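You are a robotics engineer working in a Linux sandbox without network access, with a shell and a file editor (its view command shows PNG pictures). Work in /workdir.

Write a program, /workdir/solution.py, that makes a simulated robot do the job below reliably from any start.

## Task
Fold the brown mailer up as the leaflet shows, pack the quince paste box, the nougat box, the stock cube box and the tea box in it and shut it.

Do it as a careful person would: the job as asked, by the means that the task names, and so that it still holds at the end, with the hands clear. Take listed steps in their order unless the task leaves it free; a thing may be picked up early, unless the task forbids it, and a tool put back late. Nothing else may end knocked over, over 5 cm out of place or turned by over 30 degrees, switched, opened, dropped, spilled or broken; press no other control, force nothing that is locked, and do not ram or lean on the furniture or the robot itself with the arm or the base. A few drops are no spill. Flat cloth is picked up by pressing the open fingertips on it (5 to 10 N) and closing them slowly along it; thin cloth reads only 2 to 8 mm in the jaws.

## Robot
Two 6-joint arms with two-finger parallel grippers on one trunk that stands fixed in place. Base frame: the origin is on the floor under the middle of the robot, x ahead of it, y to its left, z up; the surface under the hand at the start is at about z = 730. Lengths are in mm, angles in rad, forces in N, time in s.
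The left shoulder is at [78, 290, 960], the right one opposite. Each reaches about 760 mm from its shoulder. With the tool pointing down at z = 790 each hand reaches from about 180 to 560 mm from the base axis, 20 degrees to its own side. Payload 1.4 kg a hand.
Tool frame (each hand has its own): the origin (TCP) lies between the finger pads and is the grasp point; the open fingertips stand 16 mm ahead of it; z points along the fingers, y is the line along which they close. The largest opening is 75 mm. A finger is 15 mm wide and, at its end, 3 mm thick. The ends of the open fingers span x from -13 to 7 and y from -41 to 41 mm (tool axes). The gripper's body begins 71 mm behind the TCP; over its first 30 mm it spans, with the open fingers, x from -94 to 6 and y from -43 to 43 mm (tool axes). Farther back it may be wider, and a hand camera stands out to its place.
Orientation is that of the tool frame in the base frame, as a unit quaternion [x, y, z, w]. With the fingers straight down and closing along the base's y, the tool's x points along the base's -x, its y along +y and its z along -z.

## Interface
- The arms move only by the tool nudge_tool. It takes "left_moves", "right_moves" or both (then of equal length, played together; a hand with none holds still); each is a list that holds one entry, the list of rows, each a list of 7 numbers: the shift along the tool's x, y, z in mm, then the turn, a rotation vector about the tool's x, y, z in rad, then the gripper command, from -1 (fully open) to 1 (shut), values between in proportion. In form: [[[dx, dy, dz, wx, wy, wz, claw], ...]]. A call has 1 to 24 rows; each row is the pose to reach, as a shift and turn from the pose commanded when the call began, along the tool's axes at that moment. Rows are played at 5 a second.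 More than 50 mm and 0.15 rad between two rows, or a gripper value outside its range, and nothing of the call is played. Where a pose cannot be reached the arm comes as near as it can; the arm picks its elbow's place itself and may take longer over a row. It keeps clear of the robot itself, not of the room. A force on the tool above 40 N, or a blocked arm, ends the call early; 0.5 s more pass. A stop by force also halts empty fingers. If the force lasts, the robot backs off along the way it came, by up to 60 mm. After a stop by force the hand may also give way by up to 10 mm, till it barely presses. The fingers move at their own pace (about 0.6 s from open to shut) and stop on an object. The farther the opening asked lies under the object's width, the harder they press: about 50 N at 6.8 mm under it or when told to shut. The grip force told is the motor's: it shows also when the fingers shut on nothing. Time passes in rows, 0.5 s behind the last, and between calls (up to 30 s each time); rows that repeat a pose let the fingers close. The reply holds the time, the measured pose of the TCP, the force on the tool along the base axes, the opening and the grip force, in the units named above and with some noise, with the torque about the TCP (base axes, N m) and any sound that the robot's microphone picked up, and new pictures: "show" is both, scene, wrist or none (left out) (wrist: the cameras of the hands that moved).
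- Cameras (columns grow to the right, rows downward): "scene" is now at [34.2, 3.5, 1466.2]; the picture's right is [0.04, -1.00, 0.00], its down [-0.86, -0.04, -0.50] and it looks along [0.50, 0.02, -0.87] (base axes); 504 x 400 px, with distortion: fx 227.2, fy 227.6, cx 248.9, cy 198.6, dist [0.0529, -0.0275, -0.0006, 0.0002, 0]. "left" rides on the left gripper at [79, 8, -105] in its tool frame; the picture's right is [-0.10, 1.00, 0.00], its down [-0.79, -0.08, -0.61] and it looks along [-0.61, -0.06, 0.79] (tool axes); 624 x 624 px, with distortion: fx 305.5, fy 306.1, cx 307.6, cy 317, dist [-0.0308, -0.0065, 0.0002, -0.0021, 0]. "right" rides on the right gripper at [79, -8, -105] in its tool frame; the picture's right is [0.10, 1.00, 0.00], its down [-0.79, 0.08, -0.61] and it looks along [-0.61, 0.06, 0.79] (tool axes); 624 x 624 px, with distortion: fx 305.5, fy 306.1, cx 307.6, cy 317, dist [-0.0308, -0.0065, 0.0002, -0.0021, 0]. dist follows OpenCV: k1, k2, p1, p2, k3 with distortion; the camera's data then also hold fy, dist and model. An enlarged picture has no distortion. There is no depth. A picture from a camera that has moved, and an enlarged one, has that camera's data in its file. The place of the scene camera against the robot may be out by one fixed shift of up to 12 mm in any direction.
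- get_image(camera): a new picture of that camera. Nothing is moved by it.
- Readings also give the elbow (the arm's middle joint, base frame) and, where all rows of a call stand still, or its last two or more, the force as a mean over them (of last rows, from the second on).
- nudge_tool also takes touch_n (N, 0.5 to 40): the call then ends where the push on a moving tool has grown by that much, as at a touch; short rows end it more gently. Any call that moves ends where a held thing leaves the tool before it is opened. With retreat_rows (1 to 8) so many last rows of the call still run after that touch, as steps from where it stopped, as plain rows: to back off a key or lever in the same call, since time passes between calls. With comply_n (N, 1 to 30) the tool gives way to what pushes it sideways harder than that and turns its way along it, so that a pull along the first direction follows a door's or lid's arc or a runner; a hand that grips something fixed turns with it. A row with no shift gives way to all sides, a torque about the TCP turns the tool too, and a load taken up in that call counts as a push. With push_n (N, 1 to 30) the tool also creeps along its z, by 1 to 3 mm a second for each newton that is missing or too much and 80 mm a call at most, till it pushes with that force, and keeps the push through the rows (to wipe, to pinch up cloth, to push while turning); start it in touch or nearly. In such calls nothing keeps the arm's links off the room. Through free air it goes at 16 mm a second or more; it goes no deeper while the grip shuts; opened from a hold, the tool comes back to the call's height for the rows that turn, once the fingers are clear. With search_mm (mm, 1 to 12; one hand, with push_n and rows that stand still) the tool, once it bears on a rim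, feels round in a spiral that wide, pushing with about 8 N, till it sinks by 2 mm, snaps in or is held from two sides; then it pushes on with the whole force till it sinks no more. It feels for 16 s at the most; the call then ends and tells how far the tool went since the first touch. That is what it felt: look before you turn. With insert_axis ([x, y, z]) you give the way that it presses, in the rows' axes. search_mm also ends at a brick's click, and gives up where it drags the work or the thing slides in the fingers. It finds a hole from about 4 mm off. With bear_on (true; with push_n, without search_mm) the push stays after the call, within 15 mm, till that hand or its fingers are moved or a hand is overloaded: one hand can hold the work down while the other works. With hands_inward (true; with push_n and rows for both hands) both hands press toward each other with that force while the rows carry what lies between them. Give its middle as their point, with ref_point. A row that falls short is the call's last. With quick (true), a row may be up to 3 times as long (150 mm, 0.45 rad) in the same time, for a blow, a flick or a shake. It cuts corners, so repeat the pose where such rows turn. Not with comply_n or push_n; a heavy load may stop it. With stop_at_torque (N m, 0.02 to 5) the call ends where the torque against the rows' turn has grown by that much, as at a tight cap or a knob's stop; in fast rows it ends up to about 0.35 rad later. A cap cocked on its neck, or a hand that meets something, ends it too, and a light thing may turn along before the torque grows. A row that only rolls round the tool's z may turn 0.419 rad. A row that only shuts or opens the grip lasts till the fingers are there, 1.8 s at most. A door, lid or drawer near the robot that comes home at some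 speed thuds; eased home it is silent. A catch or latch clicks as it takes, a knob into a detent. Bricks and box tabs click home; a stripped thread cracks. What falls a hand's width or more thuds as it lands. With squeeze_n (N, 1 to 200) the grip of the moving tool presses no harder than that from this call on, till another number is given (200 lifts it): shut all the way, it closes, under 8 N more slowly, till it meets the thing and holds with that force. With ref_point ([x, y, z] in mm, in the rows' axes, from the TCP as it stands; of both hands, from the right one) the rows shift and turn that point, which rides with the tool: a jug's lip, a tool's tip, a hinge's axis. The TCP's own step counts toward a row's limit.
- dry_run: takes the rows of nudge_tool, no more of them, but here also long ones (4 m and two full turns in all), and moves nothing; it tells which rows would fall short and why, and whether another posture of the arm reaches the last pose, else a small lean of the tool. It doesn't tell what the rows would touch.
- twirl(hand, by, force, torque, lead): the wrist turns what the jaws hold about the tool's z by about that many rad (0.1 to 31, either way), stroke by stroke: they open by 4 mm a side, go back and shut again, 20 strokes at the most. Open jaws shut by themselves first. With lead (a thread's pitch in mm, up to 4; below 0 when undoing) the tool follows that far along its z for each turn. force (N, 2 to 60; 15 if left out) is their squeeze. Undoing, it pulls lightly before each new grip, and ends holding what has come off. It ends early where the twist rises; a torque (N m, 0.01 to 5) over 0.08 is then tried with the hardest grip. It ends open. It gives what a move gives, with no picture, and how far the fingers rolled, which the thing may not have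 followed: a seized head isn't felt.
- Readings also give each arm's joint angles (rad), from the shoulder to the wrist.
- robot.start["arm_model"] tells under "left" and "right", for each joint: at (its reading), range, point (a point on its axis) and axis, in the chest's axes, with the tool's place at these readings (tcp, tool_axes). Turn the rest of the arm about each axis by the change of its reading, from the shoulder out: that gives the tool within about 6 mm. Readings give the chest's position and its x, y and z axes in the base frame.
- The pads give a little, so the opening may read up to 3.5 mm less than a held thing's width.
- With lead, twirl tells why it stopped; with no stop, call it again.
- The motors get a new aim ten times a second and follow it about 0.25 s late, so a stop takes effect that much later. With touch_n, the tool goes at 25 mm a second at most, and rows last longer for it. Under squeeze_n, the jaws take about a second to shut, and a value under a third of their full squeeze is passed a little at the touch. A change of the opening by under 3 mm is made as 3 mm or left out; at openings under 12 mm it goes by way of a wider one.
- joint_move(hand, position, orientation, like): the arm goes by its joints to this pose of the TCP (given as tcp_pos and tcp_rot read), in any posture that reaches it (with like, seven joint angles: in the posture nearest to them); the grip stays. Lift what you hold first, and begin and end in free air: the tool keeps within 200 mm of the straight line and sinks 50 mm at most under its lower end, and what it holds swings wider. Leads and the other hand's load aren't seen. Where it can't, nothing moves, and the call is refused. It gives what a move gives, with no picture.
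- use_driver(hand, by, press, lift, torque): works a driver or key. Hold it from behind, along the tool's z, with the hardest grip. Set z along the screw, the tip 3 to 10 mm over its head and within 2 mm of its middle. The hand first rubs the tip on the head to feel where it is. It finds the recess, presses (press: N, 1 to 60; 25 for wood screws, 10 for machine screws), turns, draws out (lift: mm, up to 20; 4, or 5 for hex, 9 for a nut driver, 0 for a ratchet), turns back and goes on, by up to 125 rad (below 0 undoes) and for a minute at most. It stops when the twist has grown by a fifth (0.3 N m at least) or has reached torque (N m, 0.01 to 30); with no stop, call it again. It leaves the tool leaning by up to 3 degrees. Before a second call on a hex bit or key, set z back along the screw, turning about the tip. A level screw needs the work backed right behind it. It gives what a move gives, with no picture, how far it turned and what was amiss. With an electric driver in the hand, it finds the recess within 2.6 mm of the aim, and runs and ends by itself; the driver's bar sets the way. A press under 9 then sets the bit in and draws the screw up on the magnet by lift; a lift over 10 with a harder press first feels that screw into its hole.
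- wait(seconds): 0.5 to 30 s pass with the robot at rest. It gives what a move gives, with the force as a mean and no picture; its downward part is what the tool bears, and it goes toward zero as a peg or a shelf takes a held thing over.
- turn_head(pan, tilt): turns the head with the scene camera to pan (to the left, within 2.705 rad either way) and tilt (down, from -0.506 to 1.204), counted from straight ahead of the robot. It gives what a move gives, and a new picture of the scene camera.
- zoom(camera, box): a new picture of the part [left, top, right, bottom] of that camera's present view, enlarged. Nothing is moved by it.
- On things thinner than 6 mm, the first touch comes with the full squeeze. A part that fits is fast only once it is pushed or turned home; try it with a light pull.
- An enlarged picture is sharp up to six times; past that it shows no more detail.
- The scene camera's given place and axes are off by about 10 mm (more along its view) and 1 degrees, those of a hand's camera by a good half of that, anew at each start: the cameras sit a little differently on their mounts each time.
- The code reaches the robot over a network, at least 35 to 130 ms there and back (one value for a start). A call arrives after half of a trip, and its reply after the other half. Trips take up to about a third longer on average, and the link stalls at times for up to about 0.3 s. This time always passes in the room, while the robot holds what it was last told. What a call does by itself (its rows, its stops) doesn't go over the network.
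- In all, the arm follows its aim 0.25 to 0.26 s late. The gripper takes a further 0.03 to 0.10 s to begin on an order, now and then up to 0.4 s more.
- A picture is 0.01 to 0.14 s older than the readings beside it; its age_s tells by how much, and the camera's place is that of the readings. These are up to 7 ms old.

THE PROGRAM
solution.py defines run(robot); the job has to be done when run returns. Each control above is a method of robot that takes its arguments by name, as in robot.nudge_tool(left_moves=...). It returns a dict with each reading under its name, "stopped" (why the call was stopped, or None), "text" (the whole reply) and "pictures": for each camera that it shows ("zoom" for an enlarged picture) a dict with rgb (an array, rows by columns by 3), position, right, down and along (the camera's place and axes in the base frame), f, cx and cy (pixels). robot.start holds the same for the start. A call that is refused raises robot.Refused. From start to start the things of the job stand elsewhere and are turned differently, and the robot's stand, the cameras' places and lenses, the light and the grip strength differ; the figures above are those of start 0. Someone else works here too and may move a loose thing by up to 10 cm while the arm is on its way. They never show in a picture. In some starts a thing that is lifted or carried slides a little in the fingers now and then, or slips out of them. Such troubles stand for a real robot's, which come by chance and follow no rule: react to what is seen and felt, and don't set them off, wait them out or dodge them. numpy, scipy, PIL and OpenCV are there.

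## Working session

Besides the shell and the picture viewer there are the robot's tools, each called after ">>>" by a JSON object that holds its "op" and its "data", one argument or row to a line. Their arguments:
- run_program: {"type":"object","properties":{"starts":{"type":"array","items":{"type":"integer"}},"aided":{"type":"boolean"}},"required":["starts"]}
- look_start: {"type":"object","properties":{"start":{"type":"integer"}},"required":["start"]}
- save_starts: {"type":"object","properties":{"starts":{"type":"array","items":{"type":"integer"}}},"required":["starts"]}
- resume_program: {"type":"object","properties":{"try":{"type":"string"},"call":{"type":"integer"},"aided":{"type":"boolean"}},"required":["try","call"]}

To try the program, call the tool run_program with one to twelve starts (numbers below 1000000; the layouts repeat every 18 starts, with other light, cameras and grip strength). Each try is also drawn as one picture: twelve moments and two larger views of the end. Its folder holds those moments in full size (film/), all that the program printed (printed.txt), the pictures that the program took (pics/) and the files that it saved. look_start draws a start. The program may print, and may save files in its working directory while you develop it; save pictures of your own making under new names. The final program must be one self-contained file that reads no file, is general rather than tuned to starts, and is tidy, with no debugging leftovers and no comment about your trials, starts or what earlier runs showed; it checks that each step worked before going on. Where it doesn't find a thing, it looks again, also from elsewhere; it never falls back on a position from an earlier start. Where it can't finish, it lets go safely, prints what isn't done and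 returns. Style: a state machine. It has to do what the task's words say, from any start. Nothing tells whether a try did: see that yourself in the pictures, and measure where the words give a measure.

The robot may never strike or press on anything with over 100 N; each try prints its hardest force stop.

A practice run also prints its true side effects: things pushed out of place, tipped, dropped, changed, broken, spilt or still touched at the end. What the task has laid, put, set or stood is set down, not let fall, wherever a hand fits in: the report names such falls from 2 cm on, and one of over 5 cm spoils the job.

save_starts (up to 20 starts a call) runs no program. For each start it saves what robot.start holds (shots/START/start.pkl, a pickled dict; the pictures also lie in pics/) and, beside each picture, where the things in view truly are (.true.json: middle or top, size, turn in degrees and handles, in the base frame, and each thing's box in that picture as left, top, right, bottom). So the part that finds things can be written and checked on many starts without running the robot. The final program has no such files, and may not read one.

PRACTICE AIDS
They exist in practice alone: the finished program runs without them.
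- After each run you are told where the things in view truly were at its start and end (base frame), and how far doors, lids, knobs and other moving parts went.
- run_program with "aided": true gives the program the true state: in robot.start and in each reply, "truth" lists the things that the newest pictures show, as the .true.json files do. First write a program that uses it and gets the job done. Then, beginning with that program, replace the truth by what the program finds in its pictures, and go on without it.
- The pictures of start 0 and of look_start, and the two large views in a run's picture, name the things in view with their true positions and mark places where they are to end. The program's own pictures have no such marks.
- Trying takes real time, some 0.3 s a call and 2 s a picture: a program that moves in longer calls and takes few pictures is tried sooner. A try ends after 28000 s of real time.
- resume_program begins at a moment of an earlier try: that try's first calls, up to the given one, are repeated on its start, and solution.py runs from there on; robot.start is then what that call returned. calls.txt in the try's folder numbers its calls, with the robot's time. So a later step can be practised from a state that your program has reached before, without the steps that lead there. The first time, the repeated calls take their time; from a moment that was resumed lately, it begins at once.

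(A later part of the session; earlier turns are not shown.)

View /tmp/sc0.png

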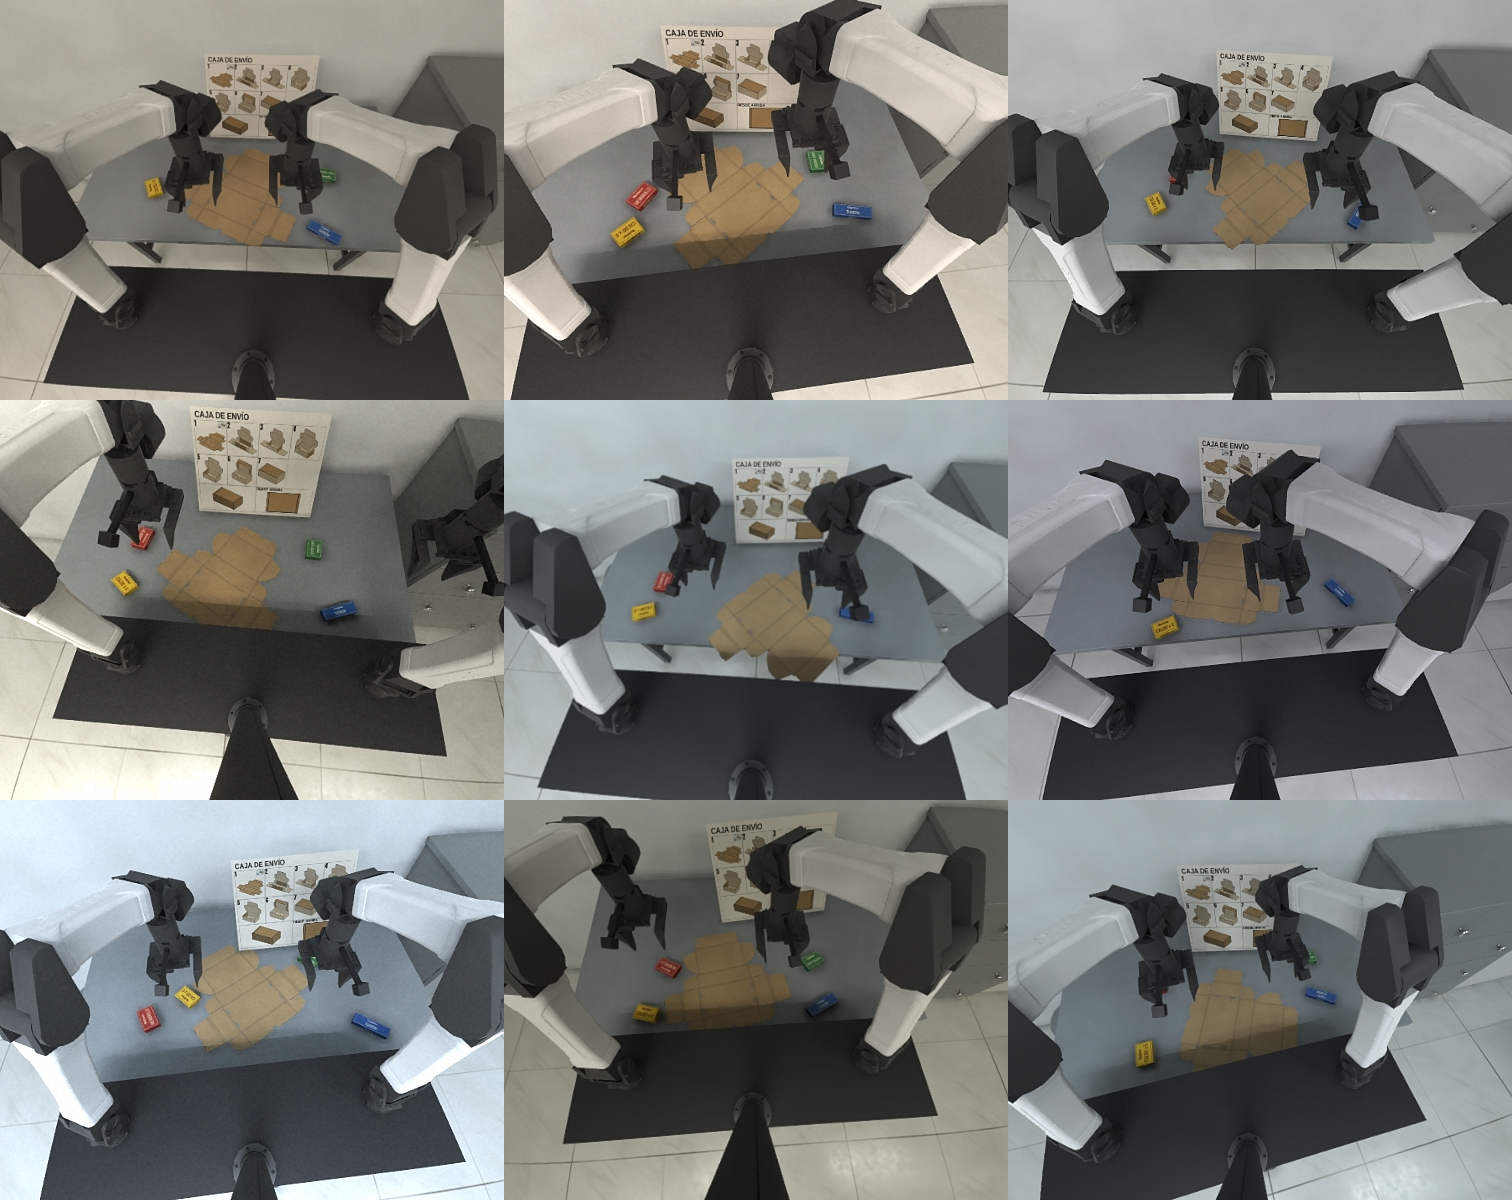

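View /tmp/sc1.png

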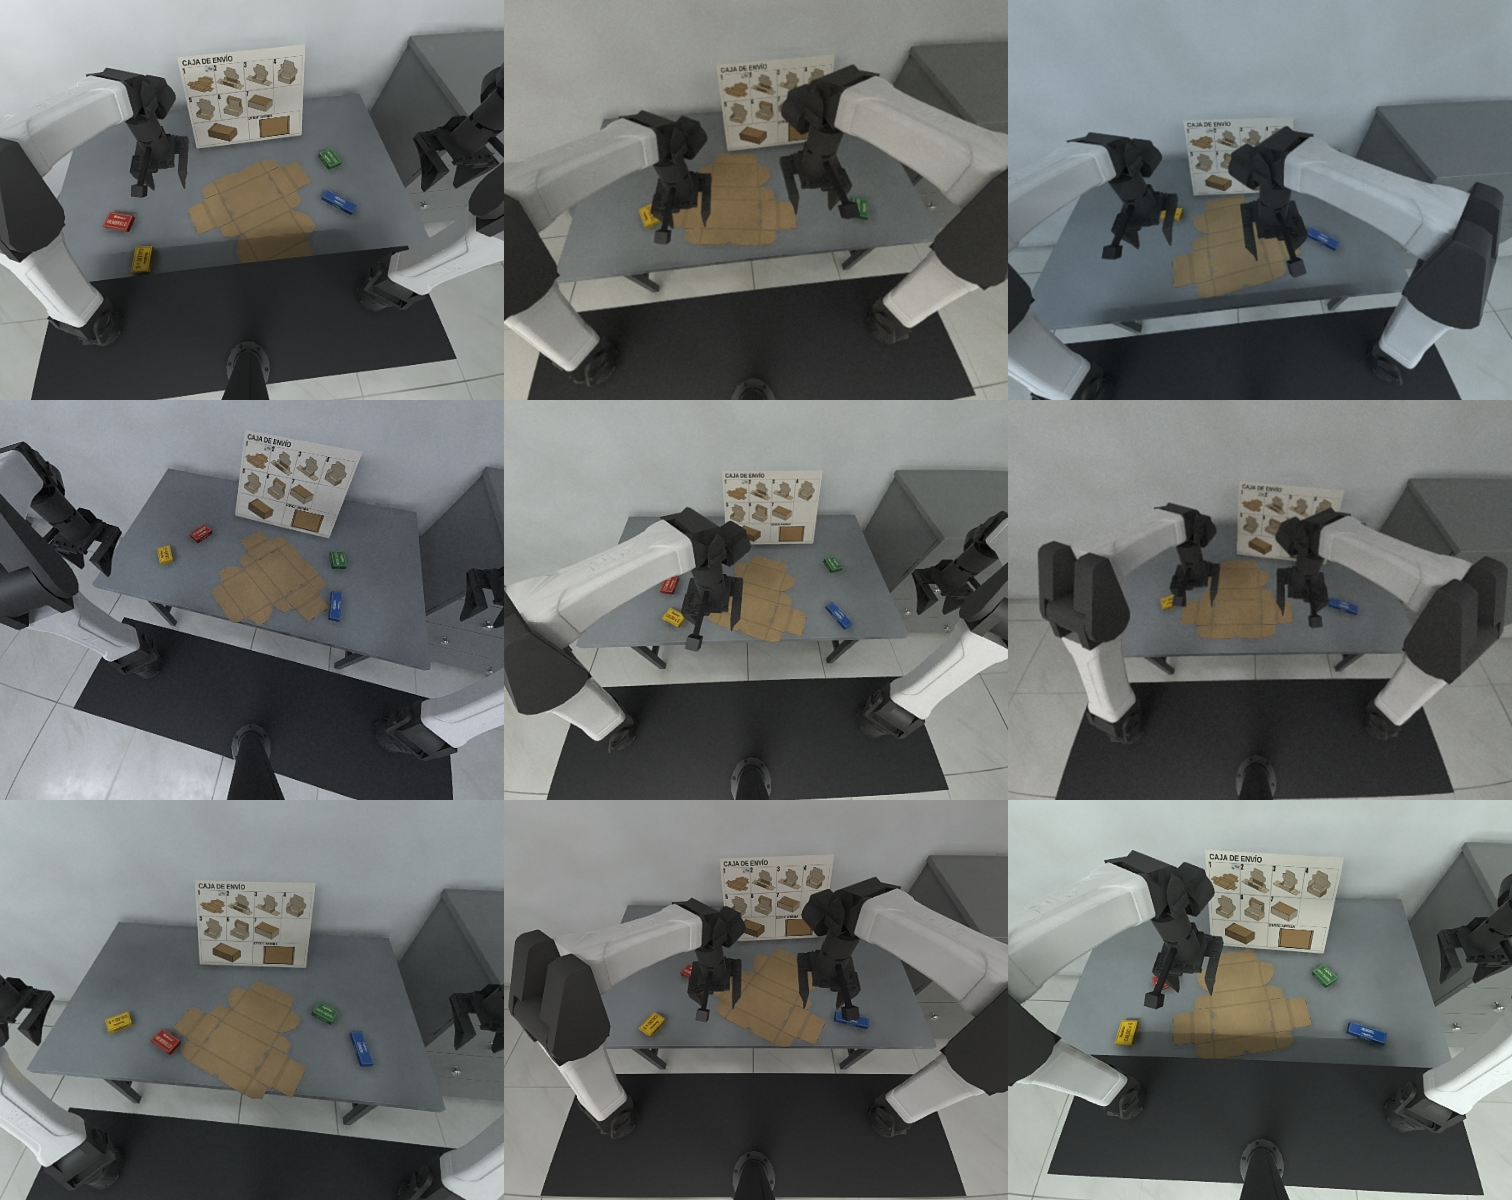

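```bash
cd /workdir; cat > solution.py <<'E'
import pickle, numpy as np
from PIL import Image
def run(robot):
    out={}
    def z(name,box):
        r=robot.zoom(camera='scene',box=box)
        p=r['pictures']['zoom']; print(name,p['rgb'].shape,{k:v for k,v in p.items() if k!='rgb'})
        Image.fromarray(p['rgb']).save(name+'.png'); out[name]=r
        return r
    z('leaf',[190,75,320,175])
    z('leafa',[192,88,258,140])
    z('leafb',[252,88,318,140])
    z('leafc',[192,120,258,172])
    z('leafd',[252,120,318,172])
    r=z('blank',[165,170,320,305])
    print(r['text'])
    z('b1',[170,175,250,240]);z('b2',[235,175,315,240]);z('b3',[170,235,250,300]);z('b4',[235,235,315,300])
    pickle.dump(out,open('out.pkl','wb'))
    print(dir(robot))
    for t in r.get('truth',[]): print(t)
E
```

```text
(no output)
```

>>> {"op": "run_program", "data": {
  "starts": [15],
  "aided": true
}}

```text
start 15: the program ran to its end; ended at 2 s after 10 calls; force stops 0; side effects: none; picture: runs/003_start15/film.png
truly, at the start (base frame, mm): brown mailer middle [407.0, 88.0, 731.0], turned -115.0 degrees; quince paste box middle [401.0, 312.0, 739.0], turned -118.0 degrees; brown mailer inside top [410.0, 87.0, 733.0], turned -115.0 degrees; nougat box middle [437.0, -299.0, 739.0], turned -171.0 degrees; stock cube box middle [457.0, 485.0, 739.0], turned 122.0 degrees; tea box middle [559.0, -198.0, 739.0], turned -120.0 degrees; brown mailer left front ear middle [382.0, 232.0, 731.0], turned to -0.0 degrees (shut 90.0, open 0.0); brown mailer left inner wall middle [488.0, 261.0, 731.0], turned to 0.0 degrees (shut 90.0, open 0.0); brown mailer left wall top middle [474.0, 232.0, 731.0], turned to 0.0 degrees (shut 90.0, open 0.0); brown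 mailer right inner wall middle [326.0, -84.0, 731.0], turned to 0.0 degrees (shut 90.0, open 0.0)
truly, at the end (base frame, mm): brown mailer middle [407.0, 88.0, 731.0], turned -115.0 degrees; quince paste box middle [401.0, 312.0, 739.0], turned -118.0 degrees; brown mailer inside top [410.0, 87.0, 733.0], turned -115.0 degrees; nougat box middle [437.0, -299.0, 739.0], turned -171.0 degrees; stock cube box middle [457.0, 485.0, 739.0], turned 122.0 degrees; tea box middle [559.0, -198.0, 739.0], turned -120.0 degrees; brown mailer left front ear middle [382.0, 232.0, 731.0], turned to -0.0 degrees (shut 90.0, open 0.0); brown mailer left inner wall middle [488.0, 261.0, 731.0], turned to 0.0 degrees (shut 90.0, open 0.0); brown mailer left wall top middle [474.0, 232.0, 731.0], turned to 0.0 degrees (shut 90.0, open 0.0); brown mailer right inner wall middle [326.0, -84.0, 731.0], turned to 0.0 degrees (shut 90.0, open 0.0)
truly, parts that move: brown mailer left front ear turns from 90 (shut) to 0 (open) degrees: -0 at the start, -0 to -0 on the way, -0 at the end; brown mailer left inner wall turns from 90 (shut) to 0 (open) degrees: 0 at the start, 0 to 0 on the way, 0 at the end; brown mailer left wall top turns from 90 (shut) to 0 (open) degrees: 0 at the start, 0 to 0 on the way, 0 at the end; brown mailer right inner wall turns from 90 (shut) to 0 (open) degrees: 0 at the start, 0 to 0 on the way, 0 at the end
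0699, -0.6015]), 'along': array([ 0.5992,  0.0526, -0.7989]), 'f': 1611.2, 'cx': 489.3, 'cy': -221.9, 'age_s': 0.028}
b4 (396, 504, 3) {'position': array([  44.1,    7.9, 1476.5]), 'right': array([ 0.0875, -0.9962,  0.    ]), 'down': array([-0.7958, -0.0699, -0.6015]), 'along': array([ 0.5992,  0.0526, -0.7989]), 'f': 1613.2, 'cx': 92.3, 'cy': -222.7, 'age_s': 0.04}
['Refused', '__class__', '__delattr__', '__dict__', '__dir__', '__doc__', '__eq__', '__firstlineno__', '__format__', '__ge__', '__getattr__', '__getattribute__', '__getstate__', '__gt__', '__hash__', '__init__', '__init_subclass__', '__le__', '__lt__', '__module__', '__ne__', '__new__', '__reduce__', '__reduce_ex__', '__repr__', '__setattr__', '__sizeof__', '__static_attributes__', '__str__', '__subclasshook__', '__weakref__', '_answer', '_n', 'start']
{'name': 'brown mailer', 'centre': [407.0, 88.0, 731.0], 'size': [196.0, 113.0, 3.0], 'yaw': -115.0, 'tilt': 0, 'foot_top_z': [730.0, 733.0]}
{'name': 'quince paste box', 'centre': [401.0, 312.0, 739.0], 'size': [80.0, 52.0, 19.0], 'yaw': -118.0, 'tilt': 0, 'foot_top_z': [730.0, 749.0]}
{'name': 'brown mailer inside', 'top': [410.0, 87.0, 733.0], 'size': [152.0, 86.0], 'yaw': -115.0}
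{'name': 'nougat box', 'centre': [437.0, -299.0, 739.0], 'size': [110.0, 36.0, 18.0], 'yaw': -171.0, 'tilt': 0, 'foot_top_z': [730.0, 748.0]}
{'name': 'stock cube box', 'centre': [457.0, 485.0, 739.0], 'size': [74.0, 50.0, 18.0], 'yaw': 122.0, 'tilt': 0, 'foot_top_z': [730.0, 748.0]}
{'name': 'tea box', 'centre': [559.0, -198.0, 739.0], 'size': [72.0, 54.0, 19.0], 'yaw': -120.0, 'tilt': 0, 'foot_top_z': [730.0, 749.0]}
{'name': 'brown mailer left front ear', 'centre': [382.0, 232.0, 731.0], 'handles': [[394.0, 249.0, 731.0]], 'moves': 'turns', 'axis': [0.9, -0.43, 0.0], 'pivot': [370.0, 211.0, 731.0], 'now': -0.0, 'shut_open': [90.0, 0.0]}
{'name': 'brown mailer left inner wall', 'centre': [488.0, 261.0, 731.0], 'handles': [[496.0, 279.0, 731.0]], 'moves': 'turns', 'axis': [0.9, -0.43, 0.0], 'pivot': [476.0, 235.0, 731.0], 'now': 0.0, 'shut_open': [90.0, 0.0]}
{'name': 'brown mailer left wall top', 'centre': [474.0, 232.0, 731.0], 'moves': 'turns', 'axis': [0.9, -0.43, 0.0], 'pivot': [473.0, 229.0, 731.0], 'now': 0.0, 'shut_open': [90.0, 0.0]}
{'name': 'brown mailer right inner wall', 'centre': [326.0, -84.0, 731.0], 'handles': [[317.0, -102.0, 731.0]], 'moves': 'turns', 'axis': [-0.9, 0.43, 0.0], 'pivot': [338.0, -58.0, 731.0], 'now': 0.0, 'shut_open': [90.0, 0.0]}
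```

```bash
cd /workdir; ls -R runs/003_start15 | head -60; cat runs/003_start15/calls.txt; cd runs/003_start15; python3 -c "
from PIL import Image
import glob
def g(n): return Image.open(glob.glob('**/'+n+'.png',recursive=True)[0])
W=Image.new('RGB',(1008,800))
for i,n in enumerate(['leafa','leafb','leafc','leafd']): W.paste(g(n),((i%2)*504,(i//2)*400))
W.resize((1512,1200),Image.LANCZOS).save('/tmp/leaf.png')
W=Image.new('RGB',(1008,800))
for i,n in enumerate(['b1','b2','b3','b4']): W.paste(g(n),((i%2)*504,(i//2)*400))
W.resize((1512,1200),Image.LANCZOS).save('/tmp/bl.png')
"
```

```text
runs/003_start15:
b1.png
b2.png
b3.png
b4.png
blank.png
calls.txt
film
film.png
leaf.png
leafa.png
leafb.png
leafc.png
leafd.png
out.pkl
pics
printed.txt
solution.py

runs/003_start15/film:
00_0s.png
01_0s.png
02_0s.png
03_0s.png
04_0s.png
05_0s.png
06_2s.png
07_2s.png
08_2s.png
09_2s.png
10_2s.png
11_2s.png

runs/003_start15/pics:
000_left.json
000_left.png
000_right.json
000_right.png
000_scene.json
000_scene.png
001_zoom.json
001_zoom.png
002_zoom.json
002_zoom.png
003_zoom.json
003_zoom.png
004_zoom.json
004_zoom.png
005_zoom.json
005_zoom.png
006_zoom.json
006_zoom.png
007_zoom.json
007_zoom.png
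008_zoom.json
008_zoom.png
009_zoom.json
009_zoom.png
010_zoom.json
010_zoom.png
1 0.1 s zoom
2 0.2 s zoom
3 0.4 s zoom
4 0.6 s zoom
5 0.7 s zoom
6 0.9 s zoom
7 1.1 s zoom
8 1.2 s zoom
9 1.4 s zoom
10 1.6 s zoom
```

View /tmp/leaf.png

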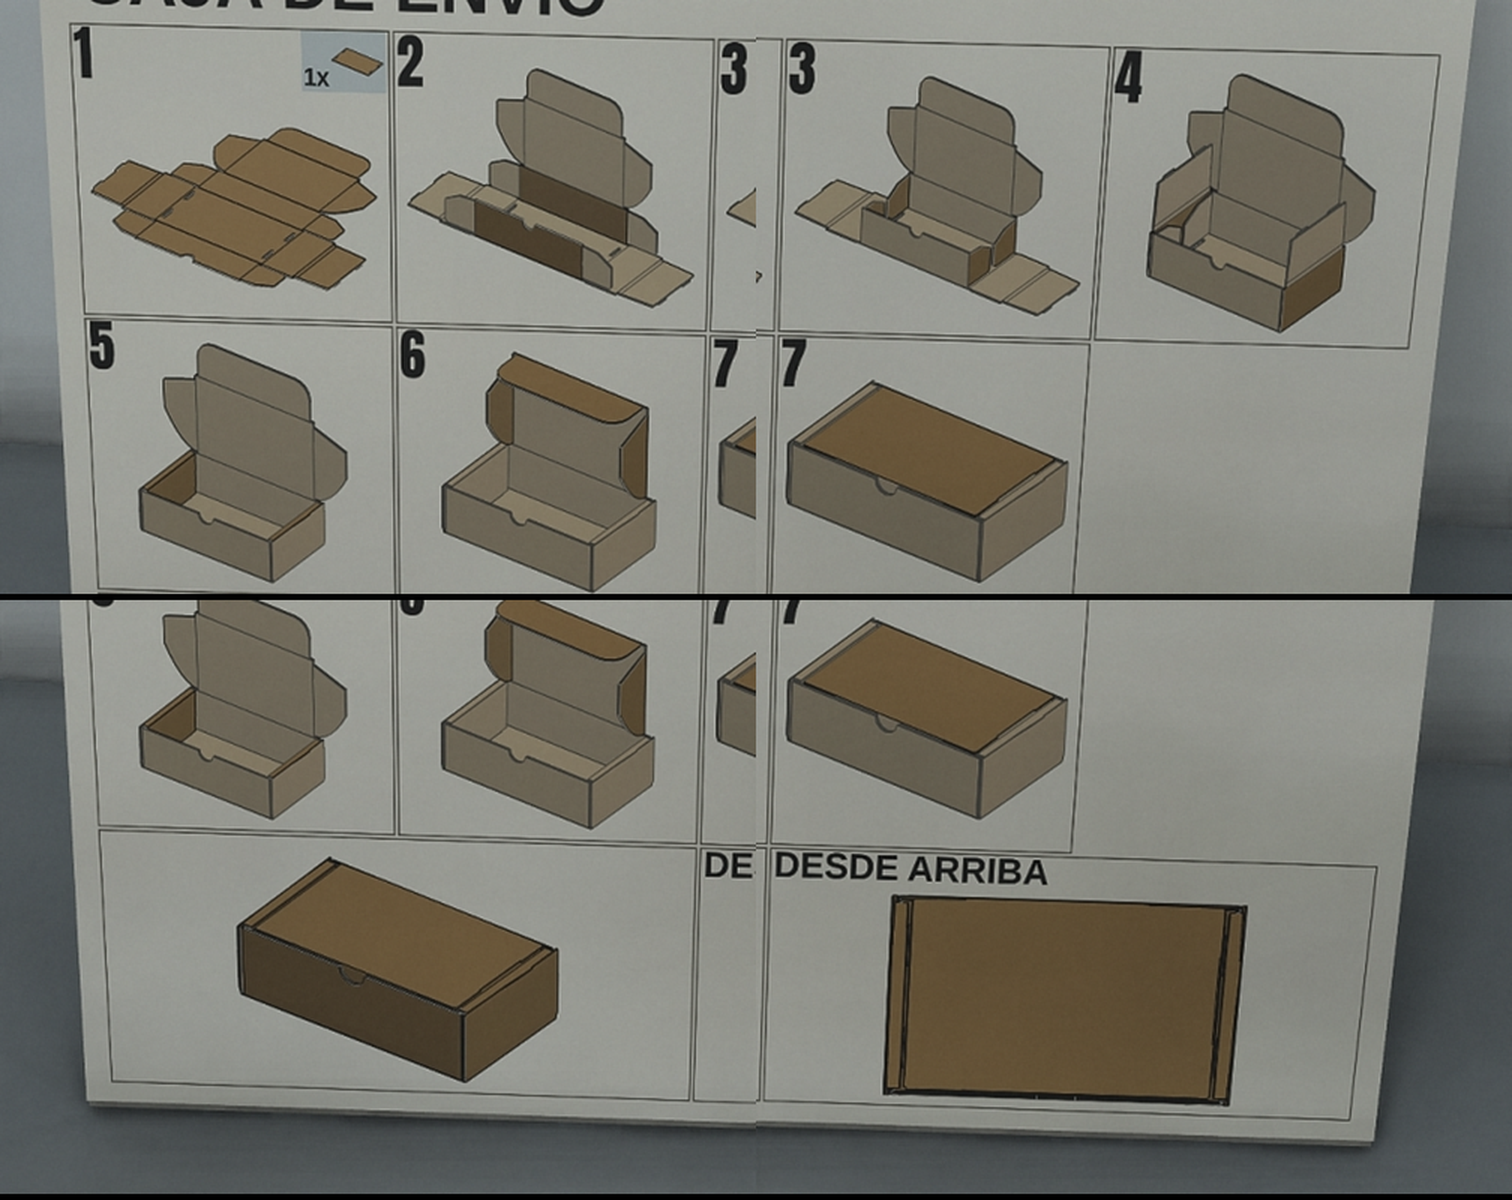

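View /tmp/bl.png

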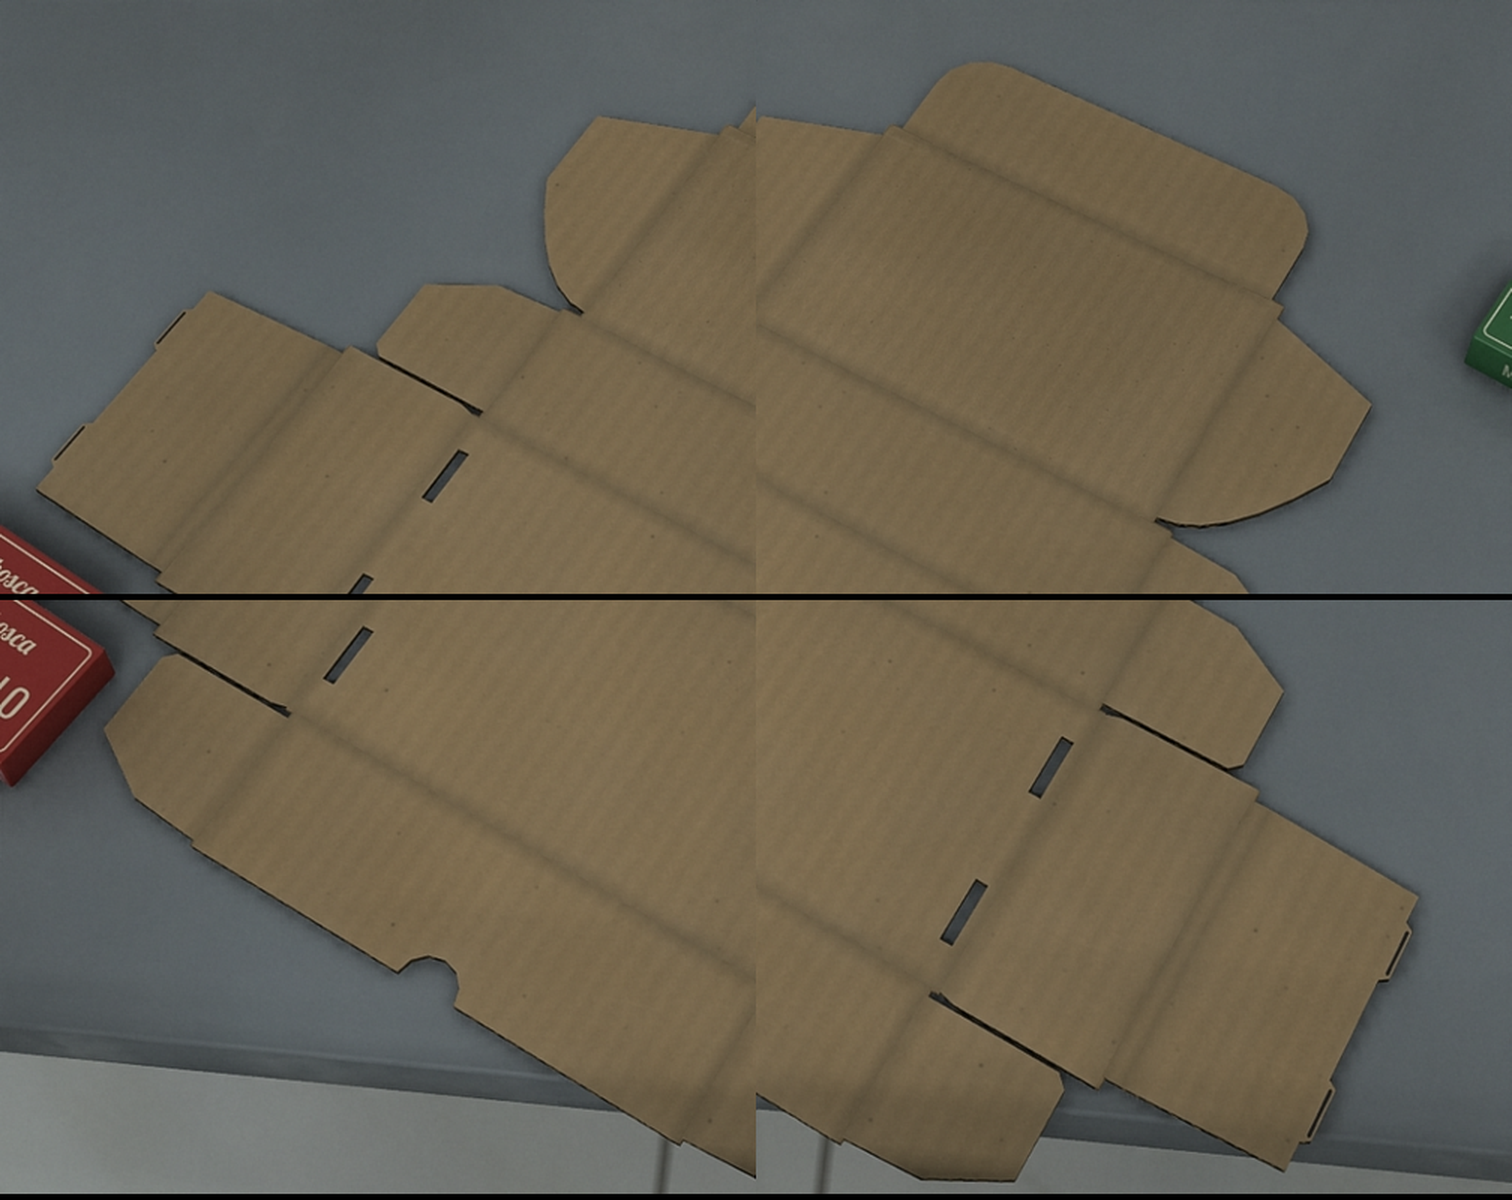

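```bash
cd /workdir; cat > /tmp/geo.py <<'E'
import json,numpy as np,collections
acc=collections.defaultdict(lambda: collections.defaultdict(list))
for s in range(18):
    th={}
    for c in ['scene','left','right']:
        for t in json.load(open(f'shots/{s}/pics/000_{c}.true.json'))['things']: th[t['name']]=t
    m=th['brown mailer']; a=np.radians(m['yaw']); R=np.array([[np.cos(a),np.sin(a),0],[-np.sin(a),np.cos(a),0],[0,0,1]]); c=np.array(m['centre'])
    for n,t in th.items():
        if 'mailer' in n:
            for k in ['centre','pivot','top']:
                if k in t: acc[n][k].append(R@(np.array(t[k])-c))
            if 'handles' in t: acc[n]['handle'].append(R@(np.array(t['handles'][0])-c))
            if 'axis' in t: acc[n]['axis'].append(R@np.array(t['axis'])); acc[n]['so'].append(t['shut_open'])
for n in sorted(acc):
    print(n,{k:np.round(np.mean(v,0),1).tolist() for k,v in acc[n].items()},len(list(acc[n].values())[0]))
E
python3 /tmp/geo.py
cat > /tmp/rect.py <<'E'
import pickle,numpy as np,cv2
out=pickle.load(open('runs/003_start15/out.pkl','rb'))
c=np.array([407,88,733.]);a=np.radians(-115.3)
ex=np.array([np.cos(a),np.sin(a),0]);ey=np.array([-np.sin(a),np.cos(a),0])
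S=3
u,v=np.meshgrid(np.arange(-240*S,240*S)/S,-np.arange(-290*S,140*S)/S)
P=c+u[...,None]*ex+v[...,None]*ey
img=np.zeros(u.shape+(3,),np.uint8)
for n in ['blank','b1','b2','b3','b4']:
    p=out[n]['pictures']['zoom'];d=P-p['position']
    z=d@p['along'];x=(d@p['right']/z*p['f']+p['cx']).astype('f4');y=(d@p['down']/z*p['f']+p['cy']).astype('f4')
    h,w=p['rgb'].shape[:2]
    m=(x>1)&(x<w-2)&(y>1)&(y<h-2)
    img[m]=cv2.remap(p['rgb'],x,y,cv2.INTER_CUBIC)[m]
img=cv2.convertScaleAbs(img,alpha=1.6)
for g in range(-240,241,20):
    cv2.line(img,((g+240)*S,0),((g+240)*S,12),(255,255,0)); cv2.putText(img,str(g),((g+240)*S-12,25),0,0.35,(255,255,0))
for g in range(-140,291,20):
    cv2.line(img,(0,(290-g)*S),(12,(290-g)*S),(255,255,0)); cv2.putText(img,str(g),(14,(290-g)*S+4),0,0.35,(255,255,0))
cv2.imwrite('/tmp/rect.png',img[...,::-1])
E
python3 /tmp/rect.py
```

```text
brown mailer {'centre': [0.0, 0.0, 0.0]} 18
brown mailer back wall {'centre': [-0.0, 85.3, 0.0], 'pivot': [-0.2, 56.5, 0.0], 'axis': [1.0, 0.0, 0.0], 'so': [90.0, 0.0]} 10
brown mailer front wall {'centre': [0.1, -84.8, 0.0], 'pivot': [0.2, -56.5, 0.0], 'axis': [-1.0, -0.0, 0.0], 'so': [90.0, 0.0]} 15
brown mailer inside {'top': [-0.0, 4.0, 1.9]} 18
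brown mailer left back ear {'centre': [-119.7, 83.5, 0.0], 'pivot': [-95.0, 85.7, 0.0], 'handle': [-139.4, 79.7, 0.0], 'axis': [-0.0, 1.0, 0.0], 'so': [90.0, 0.0]} 10
brown mailer left front ear {'centre': [-119.4, -83.9, 0.0], 'pivot': [-94.6, -86.0, -0.1], 'handle': [-139.1, -80.0, 0.0], 'axis': [-0.0, 1.0, 0.0], 'so': [90.0, 0.0]} 13
brown mailer left inner wall {'centre': [-190.2, -0.2, 0.0], 'pivot': [-161.9, -0.3, 0.0], 'handle': [-210.4, -0.3, 0.0], 'axis': [-0.0, 1.0, 0.0], 'so': [90.0, 0.0]} 14
brown mailer left lid wing {'centre': [-108.0, 169.7, 0.0], 'pivot': [-87.1, 167.0, 0.0], 'handle': [-127.4, 181.3, 0.0], 'axis': [-0.0, 1.0, 0.0], 'so': [90.0, 0.0]} 10
brown mailer left outer wall {'centre': [-126.8, -0.2, 0.0], 'pivot': [-98.1, -0.1, 0.0], 'axis': [-0.0, 1.0, 0.0], 'so': [90.0, 0.0]} 13
brown mailer left wall top {'centre': [-158.8, -0.2, 0.0], 'pivot': [-155.3, -0.2, 0.0], 'axis': [-0.0, 1.0, 0.0], 'so': [90.0, 0.0]} 14
brown mailer lid {'centre': [-0.2, 168.8, 0.0], 'pivot': [-0.1, 113.8, 0.0], 'axis': [1.0, 0.0, 0.0], 'so': [90.0, 0.0]} 6
brown mailer right back ear {'centre': [120.1, 83.5, 0.0], 'pivot': [95.1, 85.6, 0.0], 'handle': [139.6, 79.8, 0.0], 'axis': [0.0, -1.0, 0.0], 'so': [90.0, 0.0]} 5
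brown mailer right front ear {'centre': [120.1, -83.4, 0.0], 'pivot': [95.3, -85.5, 0.0], 'handle': [139.6, -79.5, 0.0], 'axis': [0.0, -1.0, 0.0], 'so': [90.0, 0.0]} 15
brown mailer right inner wall {'centre': [190.3, -0.1, 0.0], 'pivot': [162.3, -0.1, 0.0], 'handle': [210.7, -0.0, 0.0], 'axis': [0.0, -1.0, 0.0], 'so': [90.0, 0.0]} 11
brown mailer right lid wing {'centre': [108.0, 169.2, 0.0], 'pivot': [87.1, 166.4, 0.0], 'handle': [127.2, 181.0, 0.0], 'axis': [0.0, -1.0, 0.0], 'so': [90.0, 0.0]} 4
brown mailer right outer wall {'centre': [127.2, 0.2, 0.0], 'pivot': [98.4, 0.2, 0.0], 'axis': [0.0, -1.0, 0.0], 'so': [90.0, 0.0]} 14
brown mailer right wall top {'centre': [159.1, 0.0, 0.0], 'pivot': [155.4, -0.0, 0.0], 'axis': [0.0, -1.0, 0.0], 'so': [90.0, 0.0]} 12
brown mailer tuck flap {'centre': [0.7, 248.2, -0.3], 'pivot': [0.2, 223.2, -0.3], 'handle': [0.7, 265.2, -0.3], 'axis': [1.0, -0.0, 0.0], 'so': [90.0, 0.0]} 3
```

View /tmp/rect.png

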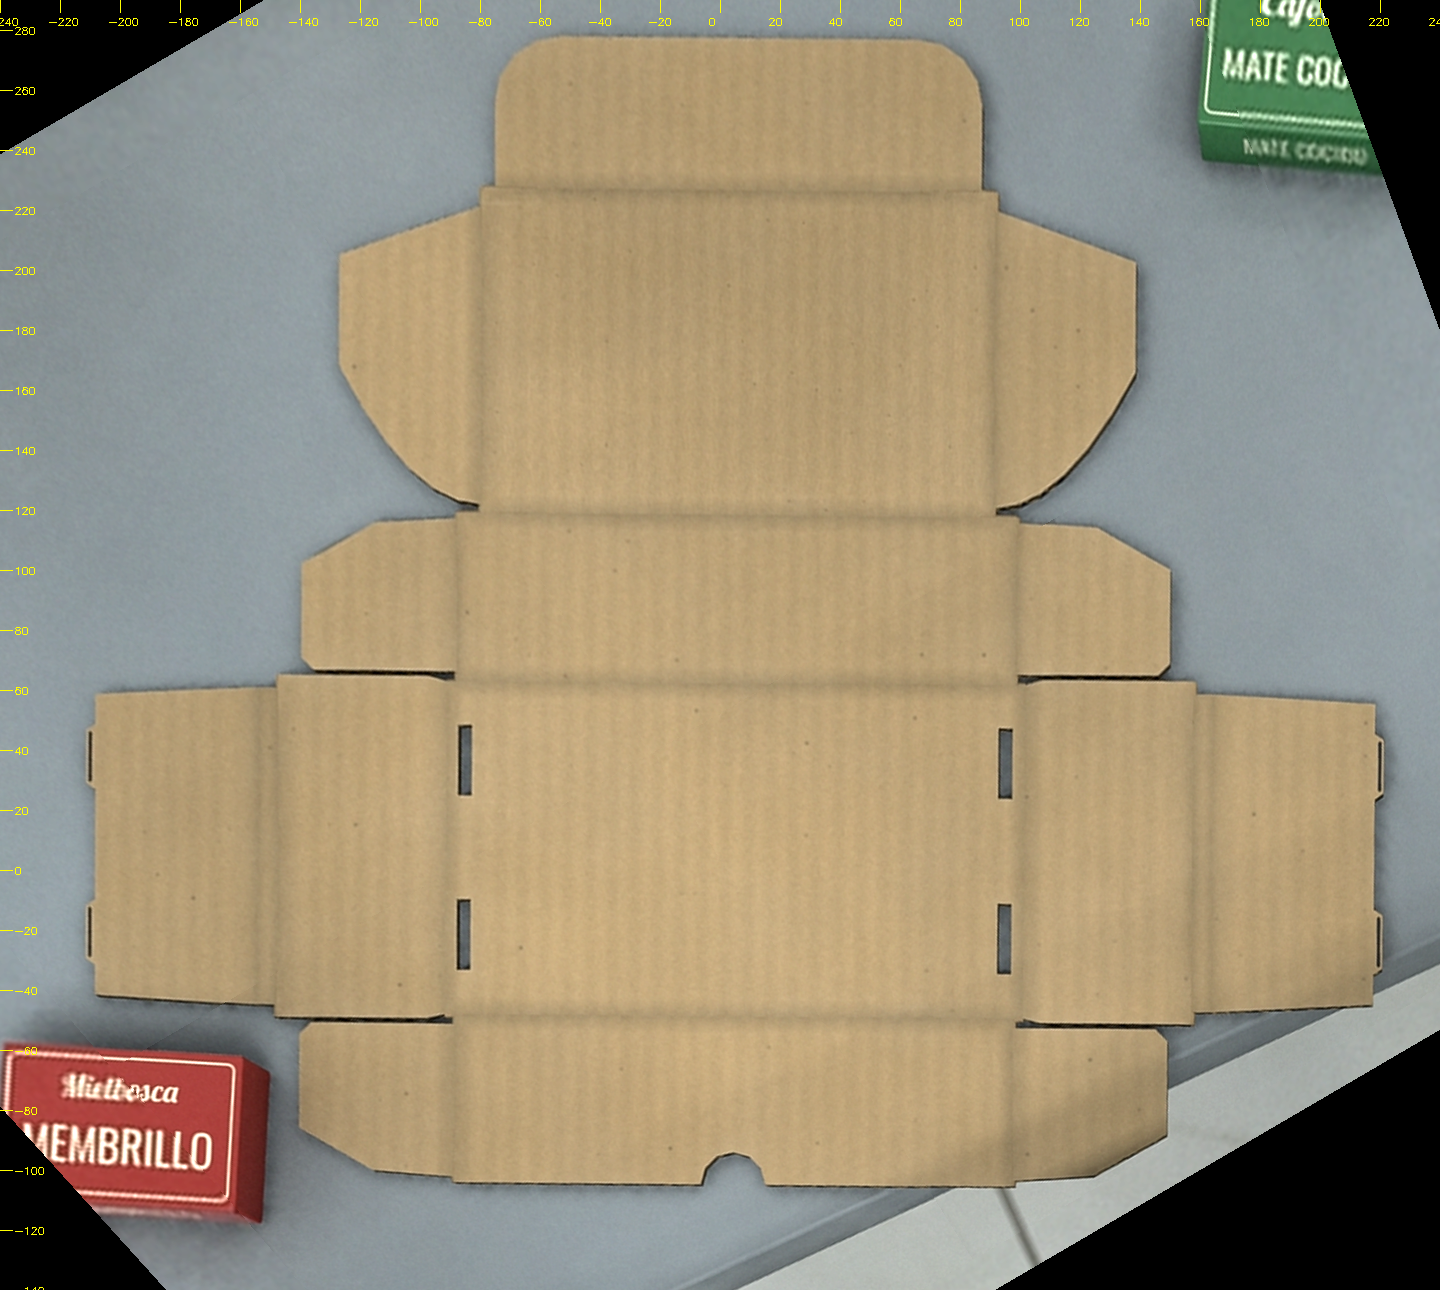

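View /workdir/runs/003_start15/film.png

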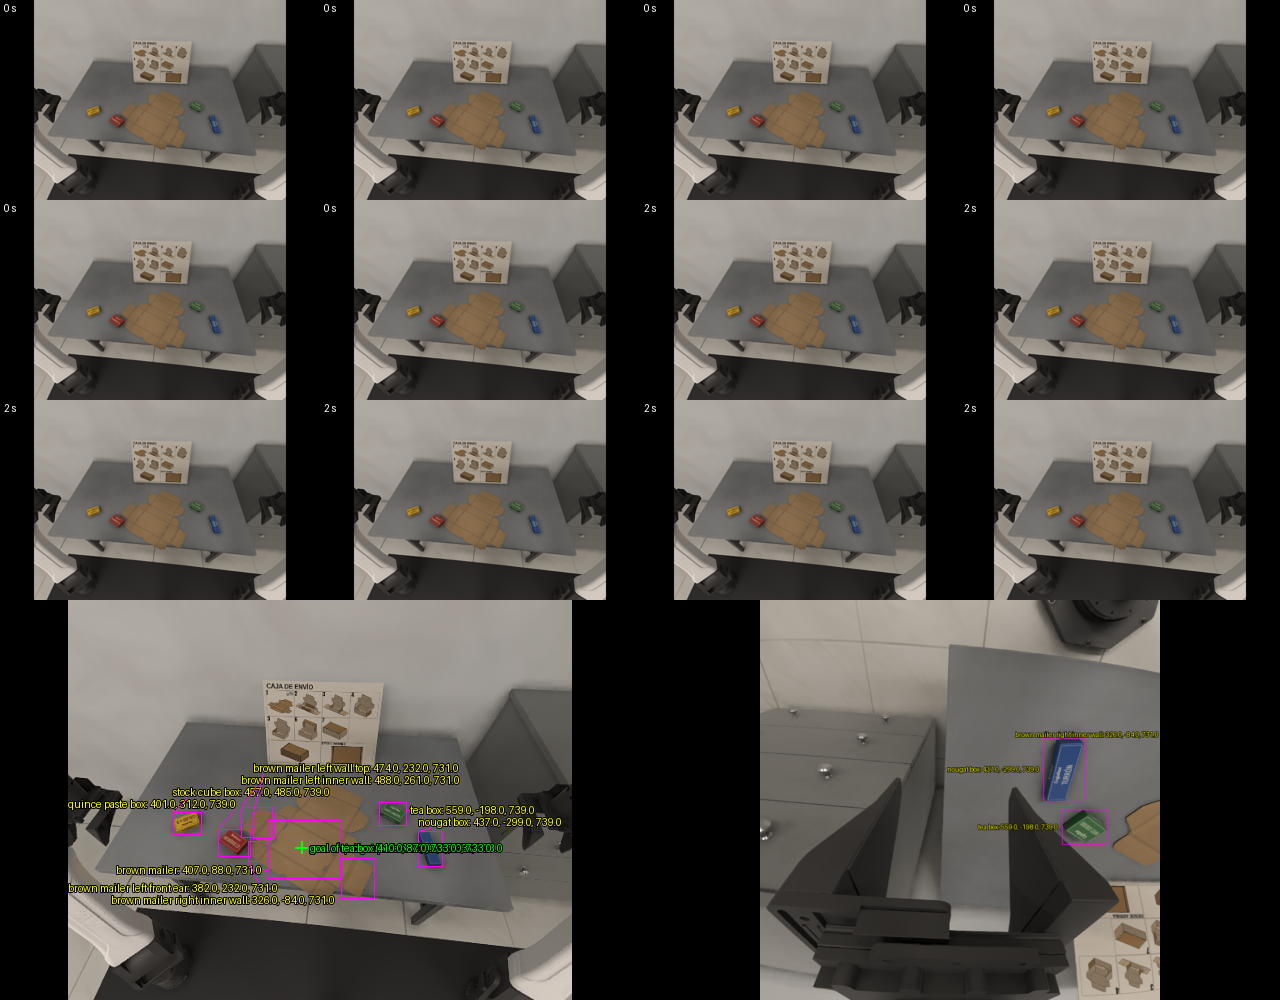

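```bash
cd /workdir; pip list 2>/dev/null | head -40; which gcc cc g++; cat > /tmp/km.py <<'E'
import pickle,numpy as np
from scipy.spatial.transform import Rotation as Ro
np.set_printoptions(precision=2,suppress=True,linewidth=150)
for h in ['left','right']:
  acc=[]
  for s in range(18):
    d=pickle.load(open(f'shots/{s}/start.pkl','rb')); m=d['arm_model'][h]
    idx=[0,1,3,4,5,6]
    q=np.array(m['at'])[idx]; P=np.array(m['point'])[idx]; A=np.array(m['axis'])[idx]
    t=np.array(m['tcp']); X=np.array(m['tool_axes'])
    ref=np.array([0,0,np.pi/2,0,np.pi/2,0])
    P=P.copy();A=A.copy()
    for i in range(6):
        R=Ro.from_rotvec(A[i]/np.linalg.norm(A[i])*(ref[i]-q[i])).as_matrix()
        P[i+1:]=(P[i+1:]-P[i])@R.T+P[i]; A[i+1:]=A[i+1:]@R.T; t=R@(t-P[i])+P[i]; X=X@R.T
    acc.append(np.r_[P.ravel(),A.ravel(),t,X.ravel()])
    if s<18 and h=='left': print(s,d['left_tcp_pos'],d['left_tcp_rot'],d['right_tcp_pos'],d['right_tcp_rot'],d['pictures']['scene']['position'],d['pictures']['scene']['f'],d['pictures']['left']['f'])
  acc=np.array(acc); print(h); print(np.round(acc.mean(0).reshape(-1,3),4).tolist()); print(acc.std(0).max())
E
python3 /tmp/km.py
```

```text
0 [301.1, 143.1, 967.4] [0.0, 1.0, -0.004, -0.001] [322.7, -81.7, 942.7] [-0.001, 1.0, 0.006, 0.0] [  34.2    3.5 1466.2] 227.2 305.5
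1 [319.6, 90.9, 942.7] [0.002, 1.0, -0.003, -0.002] [297.0, -149.7, 1015.4] [-0.003, 1.0, 0.005, 0.0] [  27.9   -9.  1461.2] 263.2 305.5
2 [366.2, 142.9, 943.3] [0.001, 1.0, -0.003, 0.0] [284.0, -175.2, 994.2] [0.0, 1.0, 0.004, 0.001] [  34.8   -2.  1466.7] 222.6 305.5
3 [310.3, 246.2, 996.0] [-0.002, 1.0, 0.003, 0.004] [302.8, -390.7, 962.3] [0.001, 1.0, -0.003, -0.003] [  19.5    5.9 1455. ] 232.1 305.5
4 [380.8, 175.1, 942.5] [0.0, 1.0, 0.005, -0.006] [302.3, -139.2, 1006.8] [-0.001, 1.0, 0.005, 0.001] [  32.8    5.3 1465. ] 225.2 305.5
5 [299.3, 149.8, 992.3] [0.001, 1.0, 0.002, 0.004] [266.9, -70.9, 1011.3] [-0.001, 1.0, 0.005, 0.01] [  29.8   -6.8 1462.6] 232.2 305.5
6 [368.0, 141.1, 942.6] [0.0, 1.0, -0.003, 0.001] [323.1, -226.5, 942.3] [0.001, 1.0, 0.004, 0.001] [  32.2   -8.8 1464.7] 236.8 305.5
7 [381.8, 249.9, 943.3] [-0.001, 1.0, 0.002, 0.007] [321.2, -94.0, 943.3] [-0.003, 1.0, 0.0, 0.004] [  19.6   -3.6 1455. ] 211.7 305.5
8 [319.8, 90.9, 967.2] [0.002, 1.0, -0.005, 0.0] [345.1, -190.5, 943.0] [-0.001, 1.0, 0.004, 0.001] [  28.7  -16.4 1462.9] 223.8 305.5
9 [361.6, 159.6, 943.6] [0.002, 1.0, 0.002, 0.004] [248.9, -480.8, 1003.2] [-0.001, 1.0, -0.006, 0.001] [  31.9   -8.3 1464.5] 235.3 305.5
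10 [313.4, 113.3, 942.8] [0.002, 1.0, -0.004, 0.002] [289.6, -164.7, 1005.8] [-0.001, 1.0, 0.005, 0.002] [  37.    -8.2 1469.1] 240.0 305.5
11 [337.4, 203.9, 969.6] [-0.001, 1.0, -0.005, 0.001] [261.2, -75.0, 1009.9] [-0.001, 1.0, 0.005, -0.001] [  47.   -10.3 1480.2] 220.9 305.5
12 [235.0, 490.4, 981.9] [-0.002, 1.0, 0.002, 0.0] [359.5, -480.5, 944.3] [0.001, 1.0, -0.003, 0.004] [  25.6   20.1 1461.2] 219.6 305.5
13 [260.9, 78.1, 1005.9] [0.001, 1.0, -0.003, 0.0] [315.1, -541.6, 944.7] [0.0, 1.0, -0.004, 0.004] [  37.6   -1.8 1469.3] 215.1 305.5
14 [362.2, 154.9, 941.4] [0.001, 1.0, -0.005, 0.0] [310.4, -118.9, 972.9] [-0.003, 1.0, 0.004, -0.001] [  38.3   -1.7 1469.9] 210.5 305.5
15 [282.0, 568.0, 944.2] [-0.002, 1.0, 0.006, -0.001] [361.7, -471.2, 942.9] [0.002, 1.0, -0.008, 0.002] [  44.1    7.9 1476.5] 262.6 305.5
16 [318.6, 96.0, 942.8] [0.001, 1.0, -0.003, 0.0] [292.3, -160.1, 994.6] [-0.001, 1.0, 0.004, 0.0] [  34.3    0.4 1466.2] 231.2 305.5
17 [288.2, 169.1, 987.2] [0.0, 1.0, 0.004, 0.0] [363.9, -467.3, 942.1] [0.002, 1.0, -0.006, 0.004] [  27.2    4.  1460.4] 241.5 305.5
left
[[60.0, 300.0, -40.9], [80.0067, 299.9697, -0.0], [80.0053, 299.9823, 264.0037], [325.009, 299.9673, 323.9961], [399.0163, 299.9807, 363.4846], [434.312, 299.9926, 323.977], [0.0, 0.0, -1.0], [0.0, 1.0, 0.0], [0.0, 1.0, -0.0], [0.0, 1.0, -0.0], [0.0, -0.0, 1.0], [-1.0, 0.0, 0.0], [565.3022, 299.9904, 279.9775], [-0.0, -0.0, -1.0], [-0.0, 1.0, -0.0], [1.0, -0.0, -0.0]]
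0.05539057662991159
right
[[60.0, -300.0, -40.9], [80.0177, -299.9816, 0.0], [79.9967, -299.9734, 263.992], [325.0148, -299.9777, 323.9998], [399.0217, -300.0078, 363.4909], [434.3142, -300.0057, 323.9887], [0.0, 0.0, 1.0], [0.0, 1.0, 0.0], [0.0, 1.0, 0.0], [0.0, 1.0, 0.0], [-0.0, 0.0, -1.0], [1.0, -0.0, -0.0], [565.3195, -299.992, 279.9993], [-0.0, -0.0, -1.0], [-0.0, 1.0, -0.0], [1.0, -0.0, -0.0]]
0.05701941535465163which: no gcc in (/usr/local/sbin:/usr/local/bin:/usr/sbin:/usr/bin:/sbin:/bin)
which: no cc in (/usr/local/sbin:/usr/local/bin:/usr/sbin:/usr/bin:/sbin:/bin)
which: no g++ in (/usr/local/sbin:/usr/local/bin:/usr/sbin:/usr/bin:/sbin:/bin)
```

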